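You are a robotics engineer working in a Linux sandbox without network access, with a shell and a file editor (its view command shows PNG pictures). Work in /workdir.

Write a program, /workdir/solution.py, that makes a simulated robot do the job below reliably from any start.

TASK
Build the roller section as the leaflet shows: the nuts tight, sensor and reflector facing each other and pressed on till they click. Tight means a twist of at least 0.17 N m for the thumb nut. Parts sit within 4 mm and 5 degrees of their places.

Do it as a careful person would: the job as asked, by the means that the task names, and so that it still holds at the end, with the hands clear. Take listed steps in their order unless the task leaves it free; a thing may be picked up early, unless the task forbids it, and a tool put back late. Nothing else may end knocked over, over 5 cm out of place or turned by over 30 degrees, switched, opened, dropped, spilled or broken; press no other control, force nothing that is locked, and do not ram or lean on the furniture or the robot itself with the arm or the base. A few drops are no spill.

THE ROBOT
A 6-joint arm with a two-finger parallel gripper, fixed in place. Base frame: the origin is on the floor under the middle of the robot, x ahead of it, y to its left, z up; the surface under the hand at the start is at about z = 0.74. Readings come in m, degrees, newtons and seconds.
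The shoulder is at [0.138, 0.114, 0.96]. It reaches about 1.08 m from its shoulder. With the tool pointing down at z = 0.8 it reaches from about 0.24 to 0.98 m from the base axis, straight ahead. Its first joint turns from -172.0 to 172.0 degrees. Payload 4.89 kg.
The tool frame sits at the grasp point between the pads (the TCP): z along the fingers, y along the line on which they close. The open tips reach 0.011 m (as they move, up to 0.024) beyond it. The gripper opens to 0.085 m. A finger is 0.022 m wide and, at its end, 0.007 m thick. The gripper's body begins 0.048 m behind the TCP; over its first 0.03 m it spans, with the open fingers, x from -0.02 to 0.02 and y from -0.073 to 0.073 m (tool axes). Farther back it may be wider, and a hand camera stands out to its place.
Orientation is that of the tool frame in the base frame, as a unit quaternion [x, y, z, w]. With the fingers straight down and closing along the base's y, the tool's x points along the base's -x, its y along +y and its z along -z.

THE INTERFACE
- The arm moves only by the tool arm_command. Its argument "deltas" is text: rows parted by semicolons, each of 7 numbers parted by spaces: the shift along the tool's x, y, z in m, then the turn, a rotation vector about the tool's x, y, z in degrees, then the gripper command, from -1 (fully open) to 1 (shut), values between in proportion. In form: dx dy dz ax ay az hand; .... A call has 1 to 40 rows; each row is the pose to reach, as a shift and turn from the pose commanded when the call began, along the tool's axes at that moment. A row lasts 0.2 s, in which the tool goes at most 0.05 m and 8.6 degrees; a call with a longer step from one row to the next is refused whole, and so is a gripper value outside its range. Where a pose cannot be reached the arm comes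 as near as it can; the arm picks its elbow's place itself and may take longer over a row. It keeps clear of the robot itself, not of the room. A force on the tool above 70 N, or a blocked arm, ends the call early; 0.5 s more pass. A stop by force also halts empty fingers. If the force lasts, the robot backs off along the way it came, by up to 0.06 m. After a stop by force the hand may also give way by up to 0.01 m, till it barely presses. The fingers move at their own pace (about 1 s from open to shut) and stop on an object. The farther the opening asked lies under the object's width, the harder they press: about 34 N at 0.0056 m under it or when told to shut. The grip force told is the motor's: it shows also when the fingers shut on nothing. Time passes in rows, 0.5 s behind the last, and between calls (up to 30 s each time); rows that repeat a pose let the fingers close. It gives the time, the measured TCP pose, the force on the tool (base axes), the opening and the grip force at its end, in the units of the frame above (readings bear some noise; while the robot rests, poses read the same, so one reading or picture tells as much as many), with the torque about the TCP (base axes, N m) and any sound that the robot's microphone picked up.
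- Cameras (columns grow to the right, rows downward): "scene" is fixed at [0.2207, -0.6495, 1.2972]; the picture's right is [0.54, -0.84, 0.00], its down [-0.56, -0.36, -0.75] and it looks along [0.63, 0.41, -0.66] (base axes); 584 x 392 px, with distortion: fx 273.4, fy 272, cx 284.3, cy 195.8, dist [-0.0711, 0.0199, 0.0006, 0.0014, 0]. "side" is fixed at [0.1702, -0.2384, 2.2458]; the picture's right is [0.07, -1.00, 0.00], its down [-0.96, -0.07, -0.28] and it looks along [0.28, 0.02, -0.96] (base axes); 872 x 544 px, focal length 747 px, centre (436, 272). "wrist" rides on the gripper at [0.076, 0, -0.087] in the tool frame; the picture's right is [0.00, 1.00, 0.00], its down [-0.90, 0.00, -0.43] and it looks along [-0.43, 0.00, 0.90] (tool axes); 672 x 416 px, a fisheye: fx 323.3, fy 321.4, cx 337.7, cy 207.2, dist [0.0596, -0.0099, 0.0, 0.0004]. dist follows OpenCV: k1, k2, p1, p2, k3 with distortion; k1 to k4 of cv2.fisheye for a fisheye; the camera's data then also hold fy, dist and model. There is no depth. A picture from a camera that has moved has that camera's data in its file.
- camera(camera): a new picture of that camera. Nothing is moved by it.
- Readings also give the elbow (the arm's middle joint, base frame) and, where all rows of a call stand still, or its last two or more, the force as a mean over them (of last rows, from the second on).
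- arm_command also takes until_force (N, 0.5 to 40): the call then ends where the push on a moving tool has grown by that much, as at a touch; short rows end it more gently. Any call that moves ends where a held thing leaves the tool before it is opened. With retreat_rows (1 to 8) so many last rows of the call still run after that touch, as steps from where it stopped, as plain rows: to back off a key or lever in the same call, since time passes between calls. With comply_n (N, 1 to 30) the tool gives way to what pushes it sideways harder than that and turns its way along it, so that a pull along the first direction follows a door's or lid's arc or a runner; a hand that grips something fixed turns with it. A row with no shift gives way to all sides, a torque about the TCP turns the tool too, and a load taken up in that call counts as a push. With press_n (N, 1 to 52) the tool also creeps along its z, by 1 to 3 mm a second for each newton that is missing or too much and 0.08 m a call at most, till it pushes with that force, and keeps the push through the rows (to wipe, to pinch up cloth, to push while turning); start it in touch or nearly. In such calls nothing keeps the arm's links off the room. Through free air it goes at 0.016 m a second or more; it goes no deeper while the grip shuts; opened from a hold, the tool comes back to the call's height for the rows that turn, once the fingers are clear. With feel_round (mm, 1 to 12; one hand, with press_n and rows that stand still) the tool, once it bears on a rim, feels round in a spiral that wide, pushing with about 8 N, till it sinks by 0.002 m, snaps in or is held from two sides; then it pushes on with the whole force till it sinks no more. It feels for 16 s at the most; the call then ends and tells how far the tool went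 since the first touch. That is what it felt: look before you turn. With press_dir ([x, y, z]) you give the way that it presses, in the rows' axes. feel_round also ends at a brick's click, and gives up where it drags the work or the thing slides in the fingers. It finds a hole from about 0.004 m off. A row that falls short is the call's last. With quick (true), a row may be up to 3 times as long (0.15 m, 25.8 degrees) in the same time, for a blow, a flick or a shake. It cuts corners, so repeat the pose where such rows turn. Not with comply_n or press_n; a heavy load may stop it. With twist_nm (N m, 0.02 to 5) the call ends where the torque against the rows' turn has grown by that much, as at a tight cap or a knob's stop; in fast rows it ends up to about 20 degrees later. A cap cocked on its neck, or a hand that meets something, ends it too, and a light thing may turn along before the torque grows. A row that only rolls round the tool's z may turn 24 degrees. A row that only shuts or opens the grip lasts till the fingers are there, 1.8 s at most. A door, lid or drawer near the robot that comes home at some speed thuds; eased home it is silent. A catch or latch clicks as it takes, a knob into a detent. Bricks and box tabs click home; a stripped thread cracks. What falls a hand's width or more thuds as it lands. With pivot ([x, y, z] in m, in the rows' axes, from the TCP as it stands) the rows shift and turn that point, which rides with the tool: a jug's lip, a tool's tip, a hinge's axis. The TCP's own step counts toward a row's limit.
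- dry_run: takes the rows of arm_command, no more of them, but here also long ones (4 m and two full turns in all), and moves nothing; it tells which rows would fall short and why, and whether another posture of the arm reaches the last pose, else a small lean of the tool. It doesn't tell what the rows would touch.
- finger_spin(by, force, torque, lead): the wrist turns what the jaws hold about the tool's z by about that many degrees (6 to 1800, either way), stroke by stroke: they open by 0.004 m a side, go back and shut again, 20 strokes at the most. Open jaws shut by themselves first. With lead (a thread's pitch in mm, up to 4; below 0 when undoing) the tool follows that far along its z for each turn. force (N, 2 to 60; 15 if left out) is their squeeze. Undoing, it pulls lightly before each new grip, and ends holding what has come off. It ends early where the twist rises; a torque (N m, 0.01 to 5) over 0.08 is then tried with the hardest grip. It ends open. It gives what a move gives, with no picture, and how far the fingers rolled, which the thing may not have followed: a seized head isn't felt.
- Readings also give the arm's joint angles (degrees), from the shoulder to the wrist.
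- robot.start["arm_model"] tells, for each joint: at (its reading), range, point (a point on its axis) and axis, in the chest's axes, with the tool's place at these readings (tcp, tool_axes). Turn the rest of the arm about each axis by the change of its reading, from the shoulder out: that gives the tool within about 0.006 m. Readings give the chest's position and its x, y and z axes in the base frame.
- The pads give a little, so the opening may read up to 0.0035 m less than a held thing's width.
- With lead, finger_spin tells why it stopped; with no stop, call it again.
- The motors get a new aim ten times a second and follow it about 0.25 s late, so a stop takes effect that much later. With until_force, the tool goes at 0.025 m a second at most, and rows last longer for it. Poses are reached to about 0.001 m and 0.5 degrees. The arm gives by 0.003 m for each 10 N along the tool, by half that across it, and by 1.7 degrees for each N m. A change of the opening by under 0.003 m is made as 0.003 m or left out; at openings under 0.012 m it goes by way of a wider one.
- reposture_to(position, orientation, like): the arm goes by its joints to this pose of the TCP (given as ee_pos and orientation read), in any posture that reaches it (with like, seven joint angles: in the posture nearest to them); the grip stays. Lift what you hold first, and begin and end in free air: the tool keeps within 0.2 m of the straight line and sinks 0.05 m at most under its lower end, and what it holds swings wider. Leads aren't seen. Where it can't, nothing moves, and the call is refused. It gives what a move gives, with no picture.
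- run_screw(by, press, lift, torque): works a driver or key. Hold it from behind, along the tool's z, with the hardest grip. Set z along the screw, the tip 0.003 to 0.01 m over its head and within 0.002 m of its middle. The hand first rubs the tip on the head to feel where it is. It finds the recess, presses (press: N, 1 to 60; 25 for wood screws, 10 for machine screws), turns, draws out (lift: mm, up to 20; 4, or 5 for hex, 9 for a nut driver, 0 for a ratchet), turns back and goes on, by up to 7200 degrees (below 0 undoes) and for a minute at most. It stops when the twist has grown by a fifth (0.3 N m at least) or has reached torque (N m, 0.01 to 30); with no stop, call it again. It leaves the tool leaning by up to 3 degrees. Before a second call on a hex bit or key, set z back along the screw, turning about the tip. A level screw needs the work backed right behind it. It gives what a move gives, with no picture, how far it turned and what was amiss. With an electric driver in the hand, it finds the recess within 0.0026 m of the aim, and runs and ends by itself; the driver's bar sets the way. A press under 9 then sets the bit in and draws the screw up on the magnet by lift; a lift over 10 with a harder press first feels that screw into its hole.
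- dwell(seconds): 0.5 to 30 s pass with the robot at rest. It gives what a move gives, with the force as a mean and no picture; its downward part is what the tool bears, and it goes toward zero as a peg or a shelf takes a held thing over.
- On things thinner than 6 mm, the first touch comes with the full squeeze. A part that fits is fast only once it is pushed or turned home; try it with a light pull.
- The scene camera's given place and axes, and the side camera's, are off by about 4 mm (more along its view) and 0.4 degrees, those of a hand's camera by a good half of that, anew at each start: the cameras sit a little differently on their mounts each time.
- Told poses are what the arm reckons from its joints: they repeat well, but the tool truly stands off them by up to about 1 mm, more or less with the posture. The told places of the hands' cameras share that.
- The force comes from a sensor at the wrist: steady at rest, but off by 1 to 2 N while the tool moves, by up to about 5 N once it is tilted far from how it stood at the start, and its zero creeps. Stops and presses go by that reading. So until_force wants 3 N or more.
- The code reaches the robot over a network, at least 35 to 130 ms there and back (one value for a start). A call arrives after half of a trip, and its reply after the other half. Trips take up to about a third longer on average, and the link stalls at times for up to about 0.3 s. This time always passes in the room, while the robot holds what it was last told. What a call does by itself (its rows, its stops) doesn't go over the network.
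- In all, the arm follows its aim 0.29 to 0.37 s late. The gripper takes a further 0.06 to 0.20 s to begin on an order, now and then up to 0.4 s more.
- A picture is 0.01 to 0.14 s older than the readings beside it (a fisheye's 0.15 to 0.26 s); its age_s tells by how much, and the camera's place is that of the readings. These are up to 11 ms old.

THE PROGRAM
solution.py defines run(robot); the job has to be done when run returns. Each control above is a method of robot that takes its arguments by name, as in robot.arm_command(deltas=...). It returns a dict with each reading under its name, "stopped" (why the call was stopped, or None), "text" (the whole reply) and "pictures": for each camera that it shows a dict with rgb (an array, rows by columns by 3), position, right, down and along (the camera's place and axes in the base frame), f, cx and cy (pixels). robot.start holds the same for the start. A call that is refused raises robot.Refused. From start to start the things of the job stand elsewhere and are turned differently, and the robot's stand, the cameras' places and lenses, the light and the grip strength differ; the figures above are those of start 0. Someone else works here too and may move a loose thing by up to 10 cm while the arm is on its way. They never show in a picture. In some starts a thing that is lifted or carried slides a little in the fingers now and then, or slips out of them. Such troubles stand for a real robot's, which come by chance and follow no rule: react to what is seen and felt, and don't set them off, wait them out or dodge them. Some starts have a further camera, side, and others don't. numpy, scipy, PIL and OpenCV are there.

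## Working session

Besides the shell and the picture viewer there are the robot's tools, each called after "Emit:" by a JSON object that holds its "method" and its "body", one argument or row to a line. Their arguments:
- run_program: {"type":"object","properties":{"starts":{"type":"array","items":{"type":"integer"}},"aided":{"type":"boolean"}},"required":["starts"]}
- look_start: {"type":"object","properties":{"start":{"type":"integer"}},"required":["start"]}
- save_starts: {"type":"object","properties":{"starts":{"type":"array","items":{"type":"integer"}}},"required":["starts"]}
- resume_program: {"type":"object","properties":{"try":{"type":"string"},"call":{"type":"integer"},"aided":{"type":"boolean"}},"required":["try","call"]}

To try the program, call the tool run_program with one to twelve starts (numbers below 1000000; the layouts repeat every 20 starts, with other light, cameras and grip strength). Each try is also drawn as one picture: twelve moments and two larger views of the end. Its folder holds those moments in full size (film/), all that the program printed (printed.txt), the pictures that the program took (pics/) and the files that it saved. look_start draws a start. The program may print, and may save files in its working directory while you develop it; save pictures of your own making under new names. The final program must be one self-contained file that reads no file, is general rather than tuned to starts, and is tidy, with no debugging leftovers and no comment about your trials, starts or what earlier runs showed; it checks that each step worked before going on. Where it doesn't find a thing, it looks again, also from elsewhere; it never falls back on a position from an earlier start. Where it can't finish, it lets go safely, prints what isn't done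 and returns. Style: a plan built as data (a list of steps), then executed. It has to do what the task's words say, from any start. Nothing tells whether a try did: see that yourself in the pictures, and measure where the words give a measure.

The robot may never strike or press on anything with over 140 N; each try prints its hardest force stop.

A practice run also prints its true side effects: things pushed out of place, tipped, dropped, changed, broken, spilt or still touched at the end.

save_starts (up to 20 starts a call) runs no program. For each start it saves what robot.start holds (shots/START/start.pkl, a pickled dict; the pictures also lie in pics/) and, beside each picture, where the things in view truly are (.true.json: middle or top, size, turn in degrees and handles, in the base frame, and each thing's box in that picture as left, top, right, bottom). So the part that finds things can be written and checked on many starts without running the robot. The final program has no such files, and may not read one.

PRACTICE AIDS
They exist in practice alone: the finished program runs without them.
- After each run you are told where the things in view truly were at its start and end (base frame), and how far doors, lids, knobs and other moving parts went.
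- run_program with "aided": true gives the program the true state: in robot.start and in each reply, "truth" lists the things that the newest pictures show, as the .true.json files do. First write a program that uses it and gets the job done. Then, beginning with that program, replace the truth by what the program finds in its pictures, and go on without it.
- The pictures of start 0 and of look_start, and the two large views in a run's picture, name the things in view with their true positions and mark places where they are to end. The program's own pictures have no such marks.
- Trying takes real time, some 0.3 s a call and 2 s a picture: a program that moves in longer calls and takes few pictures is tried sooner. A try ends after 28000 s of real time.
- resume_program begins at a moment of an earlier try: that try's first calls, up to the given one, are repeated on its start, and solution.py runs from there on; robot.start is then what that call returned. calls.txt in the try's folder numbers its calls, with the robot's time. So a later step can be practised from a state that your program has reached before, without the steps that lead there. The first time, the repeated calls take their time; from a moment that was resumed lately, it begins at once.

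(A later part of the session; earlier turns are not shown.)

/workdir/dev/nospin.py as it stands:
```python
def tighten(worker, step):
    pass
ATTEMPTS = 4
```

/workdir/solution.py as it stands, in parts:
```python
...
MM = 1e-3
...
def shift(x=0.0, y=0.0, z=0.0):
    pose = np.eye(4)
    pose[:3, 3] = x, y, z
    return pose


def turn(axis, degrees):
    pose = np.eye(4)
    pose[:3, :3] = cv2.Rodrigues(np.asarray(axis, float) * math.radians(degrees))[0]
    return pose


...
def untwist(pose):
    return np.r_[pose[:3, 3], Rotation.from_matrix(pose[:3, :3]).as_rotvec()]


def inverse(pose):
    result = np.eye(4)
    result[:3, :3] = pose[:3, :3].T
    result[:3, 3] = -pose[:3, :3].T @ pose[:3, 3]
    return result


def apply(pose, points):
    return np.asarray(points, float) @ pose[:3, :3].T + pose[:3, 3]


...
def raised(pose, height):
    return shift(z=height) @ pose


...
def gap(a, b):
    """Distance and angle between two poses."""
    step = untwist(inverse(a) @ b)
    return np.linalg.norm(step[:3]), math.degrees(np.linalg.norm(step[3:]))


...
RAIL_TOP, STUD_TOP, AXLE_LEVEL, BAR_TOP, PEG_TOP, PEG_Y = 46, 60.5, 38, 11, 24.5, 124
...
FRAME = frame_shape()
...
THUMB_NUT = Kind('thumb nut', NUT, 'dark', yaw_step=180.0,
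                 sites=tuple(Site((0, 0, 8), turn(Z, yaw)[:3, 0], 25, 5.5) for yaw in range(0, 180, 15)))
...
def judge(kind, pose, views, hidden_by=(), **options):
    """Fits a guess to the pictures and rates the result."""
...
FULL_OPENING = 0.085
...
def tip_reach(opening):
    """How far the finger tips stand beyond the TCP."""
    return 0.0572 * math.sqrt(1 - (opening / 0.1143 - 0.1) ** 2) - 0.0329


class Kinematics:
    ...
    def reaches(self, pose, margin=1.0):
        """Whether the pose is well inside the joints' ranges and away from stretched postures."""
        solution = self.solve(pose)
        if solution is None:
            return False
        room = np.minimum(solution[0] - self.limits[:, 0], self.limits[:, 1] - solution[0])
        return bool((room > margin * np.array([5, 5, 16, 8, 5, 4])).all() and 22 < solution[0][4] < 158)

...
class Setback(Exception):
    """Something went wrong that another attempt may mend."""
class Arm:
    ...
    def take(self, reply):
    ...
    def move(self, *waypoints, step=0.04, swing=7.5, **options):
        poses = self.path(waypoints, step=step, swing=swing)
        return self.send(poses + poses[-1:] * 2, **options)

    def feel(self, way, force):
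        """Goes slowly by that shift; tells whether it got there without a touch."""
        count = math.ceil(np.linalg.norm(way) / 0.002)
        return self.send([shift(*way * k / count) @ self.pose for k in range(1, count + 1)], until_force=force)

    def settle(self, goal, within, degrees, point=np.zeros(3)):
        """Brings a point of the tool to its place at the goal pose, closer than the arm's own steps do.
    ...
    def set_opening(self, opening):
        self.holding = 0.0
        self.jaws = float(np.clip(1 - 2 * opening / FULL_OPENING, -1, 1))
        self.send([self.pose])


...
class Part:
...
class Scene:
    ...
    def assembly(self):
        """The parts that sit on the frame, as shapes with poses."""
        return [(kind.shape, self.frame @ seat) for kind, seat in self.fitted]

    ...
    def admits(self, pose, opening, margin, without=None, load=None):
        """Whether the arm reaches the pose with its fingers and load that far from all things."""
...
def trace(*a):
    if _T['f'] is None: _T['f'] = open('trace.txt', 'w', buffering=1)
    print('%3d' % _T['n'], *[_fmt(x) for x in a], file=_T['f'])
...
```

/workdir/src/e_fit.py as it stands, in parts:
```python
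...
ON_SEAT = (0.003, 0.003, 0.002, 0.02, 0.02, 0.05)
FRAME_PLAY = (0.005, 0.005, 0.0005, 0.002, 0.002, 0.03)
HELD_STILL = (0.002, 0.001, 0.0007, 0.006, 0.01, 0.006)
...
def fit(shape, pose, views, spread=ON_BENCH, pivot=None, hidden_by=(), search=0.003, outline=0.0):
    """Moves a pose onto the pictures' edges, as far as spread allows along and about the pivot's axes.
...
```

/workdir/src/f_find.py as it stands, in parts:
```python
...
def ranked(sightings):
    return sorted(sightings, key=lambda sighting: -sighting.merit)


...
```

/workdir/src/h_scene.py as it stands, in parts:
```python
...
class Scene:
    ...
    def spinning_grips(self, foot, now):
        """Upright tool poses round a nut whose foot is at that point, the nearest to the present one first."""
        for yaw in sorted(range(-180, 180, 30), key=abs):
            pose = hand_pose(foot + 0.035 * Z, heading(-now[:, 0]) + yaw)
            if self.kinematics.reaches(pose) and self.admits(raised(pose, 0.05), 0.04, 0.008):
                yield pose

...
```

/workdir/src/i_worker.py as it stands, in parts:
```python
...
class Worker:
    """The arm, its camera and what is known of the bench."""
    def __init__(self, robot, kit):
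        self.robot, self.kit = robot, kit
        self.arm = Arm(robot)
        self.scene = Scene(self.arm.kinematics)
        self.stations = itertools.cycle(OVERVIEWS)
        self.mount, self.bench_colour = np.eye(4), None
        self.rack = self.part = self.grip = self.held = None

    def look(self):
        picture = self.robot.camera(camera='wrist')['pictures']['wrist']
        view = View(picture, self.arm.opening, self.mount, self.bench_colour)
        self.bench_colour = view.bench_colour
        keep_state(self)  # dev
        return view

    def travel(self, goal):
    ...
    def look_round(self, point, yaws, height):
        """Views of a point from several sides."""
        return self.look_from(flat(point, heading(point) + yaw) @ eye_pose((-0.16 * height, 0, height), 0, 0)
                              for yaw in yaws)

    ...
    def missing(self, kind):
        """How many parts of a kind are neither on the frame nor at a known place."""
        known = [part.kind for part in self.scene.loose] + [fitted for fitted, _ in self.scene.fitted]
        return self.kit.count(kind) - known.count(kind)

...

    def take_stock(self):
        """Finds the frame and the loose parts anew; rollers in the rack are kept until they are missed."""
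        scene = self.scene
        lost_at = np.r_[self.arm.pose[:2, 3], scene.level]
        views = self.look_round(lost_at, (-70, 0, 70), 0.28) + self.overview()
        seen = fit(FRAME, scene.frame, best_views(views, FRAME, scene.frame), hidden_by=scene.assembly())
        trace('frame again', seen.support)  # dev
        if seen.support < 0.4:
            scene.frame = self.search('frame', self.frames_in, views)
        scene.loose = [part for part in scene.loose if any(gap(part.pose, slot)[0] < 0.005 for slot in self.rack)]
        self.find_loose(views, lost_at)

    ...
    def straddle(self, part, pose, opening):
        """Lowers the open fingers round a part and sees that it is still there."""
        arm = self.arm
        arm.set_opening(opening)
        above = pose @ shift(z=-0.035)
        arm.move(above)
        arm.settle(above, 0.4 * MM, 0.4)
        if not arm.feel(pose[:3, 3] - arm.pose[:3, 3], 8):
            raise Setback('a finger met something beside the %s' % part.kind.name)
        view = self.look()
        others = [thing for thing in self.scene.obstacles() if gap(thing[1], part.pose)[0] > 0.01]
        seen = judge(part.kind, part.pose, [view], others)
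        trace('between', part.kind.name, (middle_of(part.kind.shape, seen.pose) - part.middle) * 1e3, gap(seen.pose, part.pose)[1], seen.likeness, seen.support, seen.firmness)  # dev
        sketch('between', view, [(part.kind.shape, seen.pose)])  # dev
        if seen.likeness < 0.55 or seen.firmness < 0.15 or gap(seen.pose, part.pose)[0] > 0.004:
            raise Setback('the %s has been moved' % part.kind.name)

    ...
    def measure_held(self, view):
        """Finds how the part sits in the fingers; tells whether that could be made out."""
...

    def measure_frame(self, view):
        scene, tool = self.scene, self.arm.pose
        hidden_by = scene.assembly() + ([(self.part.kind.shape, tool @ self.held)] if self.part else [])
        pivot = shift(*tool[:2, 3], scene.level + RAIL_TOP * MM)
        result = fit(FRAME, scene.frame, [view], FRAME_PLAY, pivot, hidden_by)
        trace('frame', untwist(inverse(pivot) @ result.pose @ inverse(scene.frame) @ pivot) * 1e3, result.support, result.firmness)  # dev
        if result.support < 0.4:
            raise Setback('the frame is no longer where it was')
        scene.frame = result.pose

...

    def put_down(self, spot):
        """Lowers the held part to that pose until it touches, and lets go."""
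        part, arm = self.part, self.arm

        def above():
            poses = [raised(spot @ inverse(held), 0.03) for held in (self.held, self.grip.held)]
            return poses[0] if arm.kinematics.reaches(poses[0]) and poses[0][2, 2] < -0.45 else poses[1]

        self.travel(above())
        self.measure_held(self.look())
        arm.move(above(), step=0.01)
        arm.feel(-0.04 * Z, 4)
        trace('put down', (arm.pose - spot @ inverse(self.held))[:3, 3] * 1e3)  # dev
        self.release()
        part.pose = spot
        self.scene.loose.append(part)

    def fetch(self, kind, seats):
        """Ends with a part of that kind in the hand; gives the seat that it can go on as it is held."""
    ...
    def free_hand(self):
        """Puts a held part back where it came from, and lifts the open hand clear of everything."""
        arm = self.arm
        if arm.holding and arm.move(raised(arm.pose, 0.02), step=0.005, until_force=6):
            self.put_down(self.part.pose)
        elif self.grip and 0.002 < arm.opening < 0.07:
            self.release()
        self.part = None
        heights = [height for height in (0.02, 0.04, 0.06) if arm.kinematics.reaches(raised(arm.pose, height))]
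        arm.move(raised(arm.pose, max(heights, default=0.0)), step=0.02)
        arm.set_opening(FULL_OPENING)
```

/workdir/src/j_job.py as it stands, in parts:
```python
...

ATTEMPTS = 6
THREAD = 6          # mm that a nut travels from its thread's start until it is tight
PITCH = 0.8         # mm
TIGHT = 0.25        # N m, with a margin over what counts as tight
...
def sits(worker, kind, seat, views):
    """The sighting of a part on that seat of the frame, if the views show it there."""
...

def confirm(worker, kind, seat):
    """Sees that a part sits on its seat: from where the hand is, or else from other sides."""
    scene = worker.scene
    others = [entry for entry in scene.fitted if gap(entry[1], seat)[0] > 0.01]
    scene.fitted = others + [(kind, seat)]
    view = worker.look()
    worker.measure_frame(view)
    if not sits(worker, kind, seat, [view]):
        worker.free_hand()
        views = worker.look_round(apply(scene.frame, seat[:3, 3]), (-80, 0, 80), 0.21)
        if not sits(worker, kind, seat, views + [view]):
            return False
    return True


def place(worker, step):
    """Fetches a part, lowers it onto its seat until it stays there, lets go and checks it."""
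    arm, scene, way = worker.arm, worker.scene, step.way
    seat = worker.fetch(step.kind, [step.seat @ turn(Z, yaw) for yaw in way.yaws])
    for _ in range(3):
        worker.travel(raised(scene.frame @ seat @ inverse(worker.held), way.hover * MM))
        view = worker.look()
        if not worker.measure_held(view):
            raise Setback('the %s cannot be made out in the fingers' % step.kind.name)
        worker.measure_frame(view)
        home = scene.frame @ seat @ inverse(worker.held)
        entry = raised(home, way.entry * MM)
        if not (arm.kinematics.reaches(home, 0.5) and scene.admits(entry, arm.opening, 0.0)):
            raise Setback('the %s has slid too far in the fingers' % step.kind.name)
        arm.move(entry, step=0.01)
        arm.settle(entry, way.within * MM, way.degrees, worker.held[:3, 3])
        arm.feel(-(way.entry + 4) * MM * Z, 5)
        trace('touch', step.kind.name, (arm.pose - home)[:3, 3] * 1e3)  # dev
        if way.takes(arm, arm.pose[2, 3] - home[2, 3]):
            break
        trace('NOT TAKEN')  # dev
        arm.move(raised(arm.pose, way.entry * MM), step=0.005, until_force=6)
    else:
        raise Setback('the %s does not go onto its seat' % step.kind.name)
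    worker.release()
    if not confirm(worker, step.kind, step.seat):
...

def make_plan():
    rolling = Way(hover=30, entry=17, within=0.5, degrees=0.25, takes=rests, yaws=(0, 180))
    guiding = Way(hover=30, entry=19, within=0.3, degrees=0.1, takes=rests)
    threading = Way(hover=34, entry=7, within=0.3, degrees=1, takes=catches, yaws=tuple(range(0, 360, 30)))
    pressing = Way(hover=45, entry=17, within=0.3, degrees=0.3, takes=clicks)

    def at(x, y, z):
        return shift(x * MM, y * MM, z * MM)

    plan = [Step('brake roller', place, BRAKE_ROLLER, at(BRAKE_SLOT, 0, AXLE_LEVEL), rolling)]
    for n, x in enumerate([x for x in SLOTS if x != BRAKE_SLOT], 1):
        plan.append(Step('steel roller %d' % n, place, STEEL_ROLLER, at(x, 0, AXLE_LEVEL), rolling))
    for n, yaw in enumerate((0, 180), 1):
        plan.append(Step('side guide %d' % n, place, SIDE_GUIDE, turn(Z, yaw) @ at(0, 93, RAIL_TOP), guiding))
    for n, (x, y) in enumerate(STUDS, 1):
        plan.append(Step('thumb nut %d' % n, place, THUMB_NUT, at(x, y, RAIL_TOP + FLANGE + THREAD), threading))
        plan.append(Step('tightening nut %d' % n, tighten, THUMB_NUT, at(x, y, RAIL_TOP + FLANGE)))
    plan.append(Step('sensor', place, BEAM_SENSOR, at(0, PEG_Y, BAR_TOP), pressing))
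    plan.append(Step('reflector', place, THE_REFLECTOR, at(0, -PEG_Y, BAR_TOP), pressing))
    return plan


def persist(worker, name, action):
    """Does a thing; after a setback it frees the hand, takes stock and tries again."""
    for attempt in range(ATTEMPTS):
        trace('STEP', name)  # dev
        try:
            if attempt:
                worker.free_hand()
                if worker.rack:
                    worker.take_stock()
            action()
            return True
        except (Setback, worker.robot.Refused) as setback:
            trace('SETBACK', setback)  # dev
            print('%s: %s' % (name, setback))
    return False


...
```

```bash
cd /workdir; python3 - <<'E'
import re
p='src/j_job.py'; s=open(p).read()
a=s.index('def confirm('); b=s.index('def make_plan')
s=s[:a]+'''def confirm(worker, kind, seat):
    """Sees whether a part sits on its seat: from where the hand is, or else from other sides."""
    scene = worker.scene
    view = worker.look()
    worker.measure_frame(view, [(kind.shape, scene.frame @ seat)])
    if not sits(worker, kind, seat, [view]):
        worker.free_hand()
        views = worker.look_round(apply(scene.frame, seat[:3, 3]), (-80, 0, 80), 0.21)
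        if not sits(worker, kind, seat, views + [view]):
            return False
    scene.fitted = [entry for entry in scene.fitted if gap(entry[1], seat)[0] > 0.01] + [(kind, seat)]
    return True


def place(worker, step):
    """Fetches a part, lowers it onto its seat until it stays there, lets go and checks it."""
    arm, scene, way = worker.arm, worker.scene, step.way
    seat = worker.fetch(step.kind, [step.seat @ turn(Z, yaw) for yaw in way.yaws])
    for _ in range(3):
        worker.travel(raised(scene.frame @ seat @ inverse(worker.held), way.hover * MM))
        view = worker.look()
        if not worker.measure_held(view):
            raise Setback('the %s cannot be made out in the fingers' % step.kind.name)
        if not worker.measure_frame(view, [(step.kind.shape, arm.pose @ worker.held)]):
            raise Setback('the frame is no longer where it was')
        home = scene.frame @ seat @ inverse(worker.held)
        entry = raised(home, way.entry * MM)
        if not (arm.kinematics.reaches(home, 0.5) and scene.admits(entry, arm.opening, 0.0)):
            raise Setback('the %s has slid too far in the fingers' % step.kind.name)
        arm.move(entry, step=0.01)
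        arm.settle(entry, way.within * MM, way.degrees, worker.held[:3, 3])
        arm.feel(-(way.entry + 4) * MM * Z, 5)
        trace('touch', step.kind.name, (arm.pose - home)[:3, 3] * 1e3)  # dev
        if way.takes(arm, arm.pose[2, 3] - home[2, 3]) or not arm.feel(way.entry * MM * Z, 7):
            break
        trace('NOT TAKEN')  # dev
    else:
        raise Setback('the %s does not go onto its seat' % step.kind.name)
    worker.release()
    if not confirm(worker, step.kind, step.seat):
        raise Setback('the %s does not sit in its place' % step.kind.name)


def tighten(worker, step):
    """Grips a nut that is on its stud and spins it down until the twist rises."""
    arm, scene = worker.arm, worker.scene
    tool = next(scene.spinning_grips(apply(scene.frame, step.seat[:3, 3]), arm.pose), None)
    if tool is None:
        raise Setback('the hand cannot get at the nut')
    worker.travel(raised(tool, 0.04))
    view = worker.look()
    worker.measure_frame(view)
    seen = ranked(judge(THUMB_NUT, scene.frame @ raised(step.seat, share * THREAD * MM), [view], spread=ON_STUD)
                  for share in (1, 0.5, 0))[0]
    trace('on stud', (seen.pose - scene.frame @ step.seat)[:3, 3] * 1e3, seen.likeness, seen.support)  # dev
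    tool[:3, 3] = seen.pose[:3, 3] + (tip_reach(0.025) + 3.5 * MM) * Z
    worker.straddle(Part(THUMB_NUT, seen.pose), tool, 0.04)
    for _ in range(4):
        reply = arm.take(worker.robot.finger_spin(by=1800, force=15, torque=TIGHT, lead=PITCH))
        trace('rolled', reply['fingers rolled'])  # dev
        if 'twist' in reply['text']:
            break
    worker.release()
    if 'twist' not in reply['text'] or not confirm(worker, THUMB_NUT, step.seat):
        raise Setback('the nut is not tight yet')


'''+s[b:]
a=s.index('def persist(')
s=s[:a]+'''def mend(worker, step):
    """Takes a step up again after a setback, unless its part has come to sit in its place after all."""
    lost_at = np.r_[worker.arm.pose[:2, 3], worker.scene.level]
    worker.free_hand()
    at_seat = np.linalg.norm((lost_at - apply(worker.scene.frame, step.seat[:3, 3]))[:2]) < 0.1
    if not (step.action is place and at_seat and worker.missing(step.kind) and confirm(worker, step.kind, step.seat)):
        worker.take_stock(lost_at)
        step.action(worker, step)


def persist(worker, name, first, again=None):
    """Does a thing, and after each setback tries again; tells whether it got done."""
    for action in [first] + [again or first] * RETRIES:
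        trace('STEP', name)  # dev
        try:
            action()
            return True
        except (Setback, worker.robot.Refused) as setback:
            trace('SETBACK', setback)  # dev
            print('%s: %s' % (name, setback))
    return False


def carry_out(worker, step):
    return persist(worker, step.name, lambda: step.action(worker, step), lambda: mend(worker, step))


def run(robot):
    plan = make_plan()
    worker = Worker(robot, [step.kind for step in plan if step.action is place])
    if persist(worker, 'survey', worker.survey):
        while plan and carry_out(worker, plan[0]):
            plan.pop(0)
    persist(worker, 'clearing the hand', worker.free_hand)
    print('Not done: ' + ', '.join(step.name for step in plan) if plan else 'The roller section is built.')
'''
s=s.replace('ATTEMPTS = 6\n','RETRIES = 6\n')
open(p,'w').write(s)
p='src/e_fit.py'; s=open(p).read()
s=s.replace("FRAME_PLAY =","ON_STUD = (0.001, 0.001, 0.001, 0.001, 0.001, 0.001)\nFRAME_PLAY =")
open(p,'w').write(s)
p='src/i_worker.py'; s=open(p).read()
a=s.index('    def measure_frame('); b=s.index('    def put_down')
s=s[:a]+'''    def measure_frame(self, view, hidden_by=()):
        """Measures the frame near the hand; tells whether it still stands where it stood."""
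        scene = self.scene
        pivot = shift(*self.arm.pose[:2, 3], scene.level + RAIL_TOP * MM)
        result = fit(FRAME, scene.frame, [view], FRAME_PLAY, pivot, [*scene.assembly(), *hidden_by])
        trace('frame', untwist(inverse(pivot) @ result.pose @ inverse(scene.frame) @ pivot) * 1e3, result.support, result.firmness)  # dev
        if result.support > 0.4:
            scene.frame = result.pose
        return result.support > 0.4

    def release(self):
        """Opens the fingers and draws them back."""
        self.part = None
        self.arm.set_opening(self.slack)
        self.arm.move(self.arm.pose @ shift(z=-0.05), step=0.01)

'''+s[b:]
s=s.replace('''        arm = self.arm
        arm.set_opening(opening)
        above''','''        arm, self.slack = self.arm, opening
        arm.set_opening(opening)
        above''')
s=s.replace("        self.rack = self.part = self.grip = self.held = None\n","        self.rack = self.part = self.grip = self.held = None\n        self.slack = FULL_OPENING\n")
s=s.replace("        elif self.grip and 0.002 < arm.opening < 0.07:","        elif 0.002 < arm.opening < 0.07:")
s=s.replace('''    def take_stock(self):
        """Finds the frame and the loose parts anew; rollers in the rack are kept until they are missed."""
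        scene = self.scene
        lost_at = np.r_[self.arm.pose[:2, 3], scene.level]
''','''    def take_stock(self, lost_at):
        """Finds the frame and the loose parts anew; rollers in the rack are kept until they are missed."""
        scene = self.scene
''')
open(p,'w').write(s)
E
printf 'def tighten(worker, step):\n    pass\nRETRIES = 3\n' > dev/nospin.py; sed -i 's/w.held = s\[.held.\]; w.grip/w.slack = now["opening"] + 0.015; w.held = s["held"]; w.grip/' dev/mkres; dev/mk dev/nospin.py; python3 -m pyflakes solution.py 2>&1 | head
```

```text
python3.13: No module named pyflakes
```

Emit:
{"method": "run_program", "body": {
  "starts": [5,10,11,18],
  "aided": true
}}

```text
start 5: the program ran to its end; ended at 917 s after 388 calls; force stops 0; side effects: none; picture: runs/016_start5/film.png
truly, at the start (base frame, m): roller frame middle [0.706, -0.089, 0.77], turned -177.0 degrees; steel roller middle [0.63, 0.314, 0.764], turned -90.0 degrees; steel roller middle [0.63, 0.164, 0.764], turned -90.0 degrees; steel roller middle [0.63, 0.116, 0.764], turned -90.0 degrees; brake roller middle [0.63, 0.264, 0.764], turned -90.0 degrees; steel roller middle [0.63, 0.214, 0.764], turned -90.0 degrees; side guide middle [0.633, -0.304, 0.755], turned -2.0 degrees; side guide middle [0.704, -0.36, 0.755], turned 1.0 degrees; thumb nut middle [0.615, -0.459, 0.748], turned -2.0 degrees; thumb nut middle [0.527, -0.486, 0.748], turned -144.0 degrees; thumb nut middle [0.873, -0.595, 0.748], turned 177.0 degrees; thumb nut middle [0.726, -0.46, 0.748], turned 28.0 degrees; beam sensor middle [0.499, -0.245, 0.754], turned -54.0 degrees; reflector middle [0.607, -0.565, 0.751], turned -73.0 degrees
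truly, at the end (base frame, m): roller frame middle [0.704, -0.089, 0.77], turned -178.0 degrees; steel roller middle [0.604, -0.093, 0.779], turned -178.0 degrees; steel roller middle [0.754, -0.087, 0.779], turned -178.0 degrees; steel roller middle [0.804, -0.085, 0.779], turned -178.0 degrees; brake roller middle [0.654, -0.091, 0.779], turned -178.0 degrees; steel roller middle [0.704, -0.089, 0.779], turned -178.0 degrees; side guide middle [0.709, -0.182, 0.802], turned -178.0 degrees; side guide middle [0.7, 0.004, 0.802], turned 2.0 degrees; thumb nut middle [0.571, -0.001, 0.807], turned 31.0 degrees; thumb nut middle [0.578, -0.187, 0.807], turned -111.0 degrees; thumb nut middle [0.838, -0.176, 0.807], turned -162.0 degrees; thumb nut middle [0.83, 0.01, 0.807], turned 64.0 degrees; beam sensor middle [0.709, -0.212, 0.797], turned -178.0 degrees; reflector middle [0.699, 0.035, 0.798], turned -178.0 degrees; leaflet middle [1.014, -0.049, 0.873], turned -96.0 degrees
steel roller 2: the part slipped out of the fingers
steel roller 3: the part slipped out of the fingers
thumb nut 1: the part slipped out of the fingers
The roller section is built.

start 10: the program ran to its end; ended at 833 s after 371 calls; force stops 0; side effects: none; picture: runs/016_start10/film.png
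truly, at the start (base frame, m): roller frame middle [0.652, -0.065, 0.77], turned -92.0 degrees; steel roller middle [0.68, 0.364, 0.764], turned -90.0 degrees; steel roller middle [0.68, 0.214, 0.764], turned -90.0 degrees; steel roller middle [0.68, 0.166, 0.764], turned -90.0 degrees; brake roller middle [0.68, 0.314, 0.764], turned -90.0 degrees; steel roller middle [0.68, 0.264, 0.764], turned -90.0 degrees; side guide middle [0.677, -0.255, 0.755], turned -4.0 degrees; side guide middle [0.714, -0.308, 0.755], turned 2.0 degrees; thumb nut middle [0.938, -0.373, 0.748], turned 38.0 degrees; thumb nut middle [0.79, -0.57, 0.748], turned 161.0 degrees; thumb nut middle [0.644, -0.393, 0.748], turned 88.0 degrees; thumb nut middle [0.585, -0.591, 0.748], turned -60.0 degrees; beam sensor middle [0.659, -0.484, 0.754], turned -70.0 degrees; reflector middle [0.545, -0.467, 0.751], turned -20.0 degrees
truly, at the end (base frame, m): roller frame middle [0.652, -0.065, 0.77], turned -92.0 degrees; steel roller middle [0.649, -0.165, 0.779], turned -92.0 degrees; steel roller middle [0.653, -0.015, 0.779], turned -92.0 degrees; steel roller middle [0.655, 0.035, 0.779], turned -92.0 degrees; brake roller middle [0.651, -0.115, 0.779], turned -92.0 degrees; steel roller middle [0.652, -0.065, 0.779], turned -92.0 degrees; side guide middle [0.745, -0.068, 0.802], turned -92.0 degrees; side guide middle [0.558, -0.062, 0.802], turned 88.0 degrees; thumb nut middle [0.748, 0.062, 0.807], turned 66.0 degrees; thumb nut middle [0.74, -0.198, 0.807], turned -169.0 degrees; thumb nut middle [0.563, 0.068, 0.807], turned 116.0 degrees; thumb nut middle [0.555, -0.192, 0.807], turned -32.0 degrees; beam sensor middle [0.668, -0.507, 0.756], turned 8.0 degrees; reflector middle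 [0.545, -0.467, 0.751], turned -20.0 degrees
sensor: the part slipped out of the fingers
sensor: the fingers did not shut squarely on the sensor
sensor: the fingers did not shut squarely on the sensor
sensor: the fingers did not shut squarely on the sensor
Not done: sensor, reflector

start 11: the program ran to its end; ended at 877 s after 402 calls; force stops 0; side effects: none; picture: runs/016_start11/film.png
truly, at the start (base frame, m): roller frame middle [0.655, -0.143, 0.77], turned -94.0 degrees; steel roller middle [0.68, 0.264, 0.764], turned -90.0 degrees; steel roller middle [0.68, 0.114, 0.764], turned -90.0 degrees; steel roller middle [0.68, 0.066, 0.764], turned -90.0 degrees; brake roller middle [0.68, 0.214, 0.764], turned -90.0 degrees; steel roller middle [0.68, 0.164, 0.764], turned -90.0 degrees; side guide middle [0.762, -0.34, 0.755], turned -3.0 degrees; side guide middle [0.751, -0.451, 0.755], turned -1.0 degrees; thumb nut middle [0.531, -0.586, 0.748], turned 139.0 degrees; thumb nut middle [0.835, -0.629, 0.748], turned 106.0 degrees; thumb nut middle [0.687, -0.543, 0.748], turned -13.0 degrees; thumb nut middle [0.701, -0.495, 0.748], turned -79.0 degrees; beam sensor middle [0.527, -0.432, 0.754], turned 153.0 degrees; reflector middle [0.807, -0.543, 0.751], turned 53.0 degrees
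truly, at the end (base frame, m): roller frame middle [0.656, -0.143, 0.77], turned -94.0 degrees; steel roller middle [0.65, -0.242, 0.779], turned -94.0 degrees; steel roller middle [0.659, -0.093, 0.779], turned -94.0 degrees; steel roller middle [0.663, -0.044, 0.779], turned -94.0 degrees; brake roller middle [0.653, -0.193, 0.779], turned -93.0 degrees; steel roller middle [0.655, -0.143, 0.779], turned -94.0 degrees; side guide middle [0.749, -0.149, 0.802], turned -94.0 degrees; side guide middle [0.563, -0.136, 0.802], turned 86.0 degrees; thumb nut middle [0.757, -0.019, 0.807], turned -153.0 degrees; thumb nut middle [0.74, -0.279, 0.807], turned 132.0 degrees; thumb nut middle [0.555, -0.267, 0.807], turned 2.0 degrees; thumb nut middle [0.571, -0.007, 0.807], turned -60.0 degrees; beam sensor middle [0.779, -0.151, 0.797], turned -94.0 degrees; reflector middle [0.532, -0.135, 0.798], turned -94.0 degrees
thumb nut 1: the thumb nut has been moved
thumb nut 3: the part slipped out of the fingers
The roller section is built.

start 18: the program ran to its end; ended at 735 s after 317 calls; force stops 0; side effects: none; picture: runs/016_start18/film.png
truly, at the start (base frame, m): roller frame middle [0.675, -0.006, 0.77], turned 174.0 degrees; steel roller middle [0.63, 0.414, 0.764], turned -90.0 degrees; steel roller middle [0.63, 0.264, 0.764], turned -90.0 degrees; steel roller middle [0.63, 0.216, 0.764], turned -90.0 degrees; brake roller middle [0.63, 0.364, 0.764], turned -90.0 degrees; steel roller middle [0.63, 0.314, 0.764], turned -90.0 degrees; side guide middle [0.917, -0.426, 0.755], turned -100.0 degrees; side guide middle [0.602, -0.301, 0.755], turned 1.0 degrees; thumb nut middle [0.609, -0.35, 0.748], turned 8.0 degrees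; thumb nut middle [0.583, -0.524, 0.748], turned 19.0 degrees; thumb nut middle [0.557, -0.207, 0.748], turned -12.0 degrees; thumb nut middle [0.645, -0.463, 0.748], turned 156.0 degrees; beam sensor middle [0.681, -0.218, 0.754], turned -113.0 degrees; reflector middle [0.775, -0.383, 0.751], turned -80.0 degrees
truly, at the end (base frame, m): roller frame middle [0.674, -0.006, 0.77], turned 174.0 degrees; steel roller middle [0.575, 0.004, 0.779], turned 174.0 degrees; steel roller middle [0.723, -0.012, 0.779], turned 174.0 degrees; steel roller middle [0.774, -0.017, 0.779], turned 174.0 degrees; brake roller middle [0.624, -0.001, 0.779], turned 174.0 degrees; steel roller middle [0.674, -0.006, 0.779], turned 174.0 degrees; side guide middle [0.683, 0.087, 0.802], turned -6.0 degrees; side guide middle [0.664, -0.099, 0.802], turned 174.0 degrees; thumb nut middle [0.555, 0.1, 0.807], turned 63.0 degrees; thumb nut middle [0.535, -0.084, 0.807], turned 54.0 degrees; thumb nut middle [0.813, 0.073, 0.807], turned 10.0 degrees; thumb nut middle [0.793, -0.112, 0.807], turned 179.0 degrees; beam sensor middle [0.661, -0.129, 0.797], turned 174.0 degrees; reflector middle [0.687, 0.117, 0.798], turned 174.0 degrees; leaflet middle [1.004, 0.111, 0.873], turned -92.0 degrees
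The roller section is built.
```

```bash
cd /workdir; dev/st 016; dev/tr 016_start10 "STEP sensor" 260
```

```text
between reflector    7 -0.0098/0.2/0.68 -0.21/-0.038/0.23 -0.25/-0.033/0.076 0.015/0.11/0.19 0.98/0.99/1 0.55/0.73/0.8 0.51/0.72/0.79
between roller      22 -0.25/-0.026/0.32 -0.38/0.11/0.63 -0.2/-0.033/0.41 0.011/0.076/0.23 0.76/0.81/1 0.55/0.72/0.8 0.53/0.67/0.7
between sensor      10 -0.71/-0.21/0.25 -0.32/0.052/0.36 -0.12/0.21/0.44 0.01/0.19/0.6 0.9/0.96/0.98 0.45/0.63/0.66 0.41/0.57/0.65
between side guide   9 -0.49/-0.083/0.24 -0.23/-0.0034/0.21 -0.0001/0.031/0.13 0.0043/0.034/0.17 0.98/0.99/1 0.68/0.82/0.88 0.65/0.7/0.8
between thumb nut   23 -0.32/0.068/0.42 -0.47/0.1/0.61 -0.0034/0.024/0.13 2.4e-05/0.00042/0.0022 0/0.97/1 0.095/0.66/0.78 0.076/0.59/0.76
frame              100 -2.6/-0.048/0.54 -0.88/-0.0063/0.92 -0.46/-0.026/0.38 -0.94/0.037/1.1 -1.1/-0.099/0.88 -8/0.046/2.9 0.57/0.74/0.85 0.43/0.71/0.79
held    reflector    7 -1.2/0.35/1.2 -0.19/0.52/0.88 -0.42/-0.2/0.34 -7.2/-3.9/2.9 0.26/0.69/0.81 0.038/0.69/0.76 0.68/0.74/0.81 0.66/0.72/0.76
held    roller      20 -0.65/0.29/0.82 0.24/0.69/1 -0.88/0.23/1.3 -3.2/0.99/8.4 0.68/0.78/0.86 0.29/0.72/0.81 0.63/0.79/0.86 0.49/0.75/0.81
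held    sensor       6 -0.25/0.52/1.5 0.16/0.54/1 -0.09/0.12/0.48 -7.7/-3.5/1.6 0.67/0.72/0.75 0.58/0.69/0.75 0.67/0.72/0.75 0.58/0.69/0.75
held    side guide   9 -1.3/0.07/0.67 -0.53/0.22/1.3 -0.36/-0.21/0.046 -0.53/1.8/3.5 0.42/0.77/0.84 0.1/0.64/0.67 0.67/0.78/0.84 0.61/0.64/0.72
held    thumb nut   20 -1.3/0.14/0.6 -0.43/0.38/1 -0.48/0.11/0.23 -2.3/1.2/2.5 0.36/0.66/0.69 0.29/0.57/0.61 0.56/0.68/0.71 0.48/0.58/0.61
judged  reflector    7 -0.49/-0.056/0.74 -0.51/0.26/0.74 -0.16/-0.085/0.044 0.98/0.99/0.99 0.6/0.73/0.81 0.57/0.72/0.79
judged  roller      22 -1.4/-0.29/0.44 -0.89/-0.055/1.6 -0.096/-0.016/0.19 0.72/0.79/0.99 0.55/0.69/0.74 0.43/0.68/0.74
judged  sensor      10 -0.72/-0.022/0.9 -1.7/-0.011/1.4 -0.043/-0.00095/0.21 0.92/0.95/0.98 0.52/0.6/0.65 0.48/0.52/0.62
judged  side guide   9 -0.59/0.065/0.98 -0.52/0.096/0.44 0.034/0.1/0.16 0.97/1/1 0.75/0.83/0.89 0.61/0.77/0.83
judged  thumb nut   24 -0.6/0.1/1.7 -0.82/0.24/1.4 -0.025/0.00055/0.02 0.75/0.98/0.99 0.32/0.78/0.82 0.29/0.78/0.83
mount                4 0.69/0.73/0.74 0.71/0.75/0.77
seated  reflector    3 -0.56/-0.1/0 -0.51/-0.46/0 0.29/0.56/0.6 -15/-12/6.6 -7.4/-5.7/0.47 -8.4/0.84/9.5 0.99/0.99/0.99 0.69/0.71/0.73 0.64/0.68/0.71
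seated  roller      21 -0.39/0.1/0.49 -0.83/-0.18/0.91 -0.89/0.49/4 -19/2.3/10 0/0/0 -3.4/-0.47/2.6 0.83/0.88/1 0.65/0.76/0.85 0.54/0.69/0.83
seated  sensor       3 -0.61/-0.06/0.28 -0.35/-0.29/-0.1 0.15/0.97/1.1 -2.8/7.1/8.2 -2.9/-2.4/-1.8 -5.2/-5/-2.3 0.97/0.97/0.98 0.62/0.63/0.69 0.61/0.61/0.64
seated  side guide   8 -1/0.065/0.82 -0.45/0.14/0.71 -0.07/0.47/2.8 -16/4.4/6.3 -16/1.3/8.9 -6/-0.18/3.1 0.96/0.98/0.99 0.49/0.69/0.81 0.49/0.69/0.72
seated  thumb nut   16 -0.64/-0.035/0.32 -0.84/-0.1/0.26 -0.82/-0.18/0.61 -14/-2/2.8 -8.1/-1.6/2.4 0/0/0 0.67/0.88/0.94 0.64/0.73/0.83 0.6/0.72/0.83
touch   reflector    3 -0.33/-0.17/0.53 -0.11/0.51/0.59 1.8/1.8/3.6
touch   roller      20 -0.51/0.063/0.71 -0.46/-0.059/0.52 -1.4/0.54/1.3
touch   sensor       3 -0.59/0/0.62 -0.26/-0.07/0.43 1.3/1.7/1.8
touch   side guide   8 -0.03/0.13/0.42 -0.46/-0.026/0.8 -0.73/-0.26/3.2
touch   thumb nut   16 -0.41/-0.051/1.1 -0.41/0.04/0.48 -2.4/-0.19/0.25
== /workdir/runs/016_start10
272 STEP sensor
274 judged sensor [-0.1239 0.1352 0.1606] 0.96 0.545 0.52
274 grip sensor 45 0 0.0295 [0.6236 -0.4972 0.7666]
277    >  {'until_force': 8} t 581.6 [0.6229, -0.4971, 0.7666] F (2.4 1.8 -0.3) T (-0.21 0.21 -0.08) o 0.0452 ()
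278 between sensor [-0.4254 -0.2816 0.4351] 0.071 0.962 0.555 0.528
279 shut 0.03
280    >  {'until_force': 9} t 586.2 [0.6233, -0.4975, 0.8066] F (2.3 1.7 -2) T (-0.17 0.12 -0.1) o 0.03 ()
281    >  {} t 588.9 [0.6315, -0.4776, 0.8362] F (1 0.6 1) T (-0.09 0.15 -0.03) o 0 (stopped in row 8: the held thing left the tool; the commanded pose is now the measured one)
281 SETBACK the part slipped out of the fingers
281 STEP sensor
301 frame again 0.67
301 sightings sensor ()
301 sightings sensor (([0.666 -0.5029 0.7564] -0 0.92 0.58 0.54) ([0.6661 -0.5031 0.756] -0 0.91 0.57 0.51) ([0.6661 -0.503 0.756] -0 0.91 0.57 0.52))
301 sightings reflector (([0.5443 -0.4668 0.7506] -0.1 0.99 0.62 0.58))
303 judged sensor [0.08 -1.67 -0] 0.935 0.578 0.498
303 grip sensor 45 0 0.023 [0.6298 -0.5081 0.7667]
306    >  {'until_force': 8} t 658.0 [0.6297, -0.5079, 0.7674] F (0.4 1.7 0.2) T (-0.23 0.06 -0.16) o 0.0376 ()
307 between sensor [-0.3329 -0.1346 0.2042] 0.246 0.968 0.657 0.65
308 shut 0.0256
308 SETBACK the fingers did not shut squarely on the sensor
308 STEP sensor
330 frame again 0.672
330 sightings sensor ()
330 sightings sensor (([0.6671 -0.505 0.7554] -0 0.94 0.59 0.52) ([0.6671 -0.505 0.7554] -0 0.94 0.59 0.52) ([0.6671 -0.505 0.7554] -0 0.94 0.59 0.52))
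330 sightings reflector ()
330 sightings reflector (([0.5441 -0.4668 0.7504] -0.1 0.99 0.57 0.54) ([0.5442 -0.4669 0.7506] -0.1 0.99 0.56 0.55) ([0.5442 -0.4669 0.7504] -0.1 0.99 0.55 0.53))
332 judged sensor [-0.2666 -0.7202 -0.0077] 0.919 0.648 0.572
332 grip sensor 45 0 0.023 [0.6292 -0.5094 0.7667]
336    >  {'until_force': 8} t 741.4 [0.6293, -0.5096, 0.7672] F (1 1.4 0.1) T (-0.2 0.1 -0.14) o 0.0384 ()
337 between sensor [-0.3943 0.0875 0.222] 0.0463 0.95 0.637 0.625
338 shut 0.0256
338 SETBACK the fingers did not shut squarely on the sensor
338 STEP sensor
360 frame again 0.635
360 sightings sensor ()
360 sightings sensor (([0.6675 -0.5058 0.7555] -0 0.95 0.61 0.54) ([0.6675 -0.5059 0.7555] -0 0.94 0.6 0.53) ([0.6673 -0.5056 0.7559] -0 0.94 0.59 0.51))
360 sightings reflector ()
360 sightings reflector (([0.5437 -0.4665 0.7494] -0.1 0.99 0.62 0.58) ([0.544 -0.4667 0.7504] -0.1 0.99 0.6 0.56) ([0.549 -0.4683 0.7497] -0.1 0.83 0.34 0.2))
362 judged sensor [-0.2877 -0.5581 -0.0431] 0.933 0.637 0.576
362 grip sensor 53 0 0.023 [0.6278 -0.511 0.7652]
365    >  {'until_force': 8} t 824.5 [0.6278, -0.5116, 0.765] F (2.4 1.8 -0.7) T (-0.2 0.13 -0.17) o 0.0384 ()
366 between sensor [-0.5401 0.1295 0.264] 0.336 0.964 0.588 0.529
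367 shut 0.0256
367 SETBACK the fingers did not shut squarely on the sensor
367 STEP clearing the hand
```

```bash
cd /workdir; ls runs/016_start10 | head -80 | tr '\n' ' '; cat dev/mont.py; cd runs/016_start10; python3 ../../dev/mont.py /workdir/v/a.png 2 1 sk_303_locate.jpg:372,100,972,600 sk_307_between.jpg:372,200,972,700 sk_332_locate.jpg:372,100,972,600 sk_337_between.jpg:372,200,972,700
```

```text
calls.txt film film.png log.pkl pics printed.txt sk_023_locate.jpg sk_031_between.jpg sk_035_held.jpg sk_043_seated.jpg sk_045_locate.jpg sk_050_between.jpg sk_054_held.jpg sk_060_seated.jpg sk_062_locate.jpg sk_072_between.jpg sk_076_held.jpg sk_083_seated.jpg sk_085_locate.jpg sk_090_between.jpg sk_094_held.jpg sk_099_seated.jpg sk_109_seated.jpg sk_111_locate.jpg sk_116_between.jpg sk_120_held.jpg sk_126_seated.jpg sk_128_locate.jpg sk_133_between.jpg sk_137_held.jpg sk_145_seated.jpg sk_147_locate.jpg sk_155_between.jpg sk_159_held.jpg sk_166_seated.jpg sk_168_locate.jpg sk_173_between.jpg sk_177_held.jpg sk_185_seated.jpg sk_187_locate.jpg sk_192_between.jpg sk_196_held.jpg sk_205_seated.jpg sk_207_locate.jpg sk_211_between.jpg sk_215_held.jpg sk_221_locate.jpg sk_227_between.jpg sk_231_held.jpg sk_238_seated.jpg sk_240_locate.jpg sk_245_between.jpg sk_249_held.jpg sk_255_locate.jpg sk_262_between.jpg sk_266_held.jpg sk_272_seated.jpg sk_274_locate.jpg sk_278_between.jpg sk_303_locate.jpg sk_307_between.jpg sk_332_locate.jpg sk_337_between.jpg sk_362_locate.jpg sk_366_between.jpg solution.py start.pkl states.pkl trace.txt import sys,cv2,numpy as np,os
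# mont.py out cols scale files...
out,cols,sc=sys.argv[1],int(sys.argv[2]),float(sys.argv[3])
ims=[]
for f in sys.argv[4:]:
    crop=None
    if ':' in f:
        f,c=f.split(':'); crop=[int(x) for x in c.split(',')]
    im=cv2.imread(f)
    if crop: im=im[crop[1]:crop[3],crop[0]:crop[2]]
    im=cv2.resize(im,None,fx=sc,fy=sc,interpolation=cv2.INTER_CUBIC if sc>1 else cv2.INTER_AREA)
    cv2.putText(im,os.path.basename(f)[:-4],(4,14),0,0.5,(255,0,255),1)
    ims.append(im)
h=max(i.shape[0] for i in ims); w=max(i.shape[1] for i in ims)
rows=(len(ims)+cols-1)//cols
M=np.zeros((rows*h,cols*w,3),np.uint8)
for k,i in enumerate(ims): M[k//cols*h:k//cols*h+i.shape[0],k%cols*w:k%cols*w+i.shape[1]]=i
cv2.imwrite(out,M)
```

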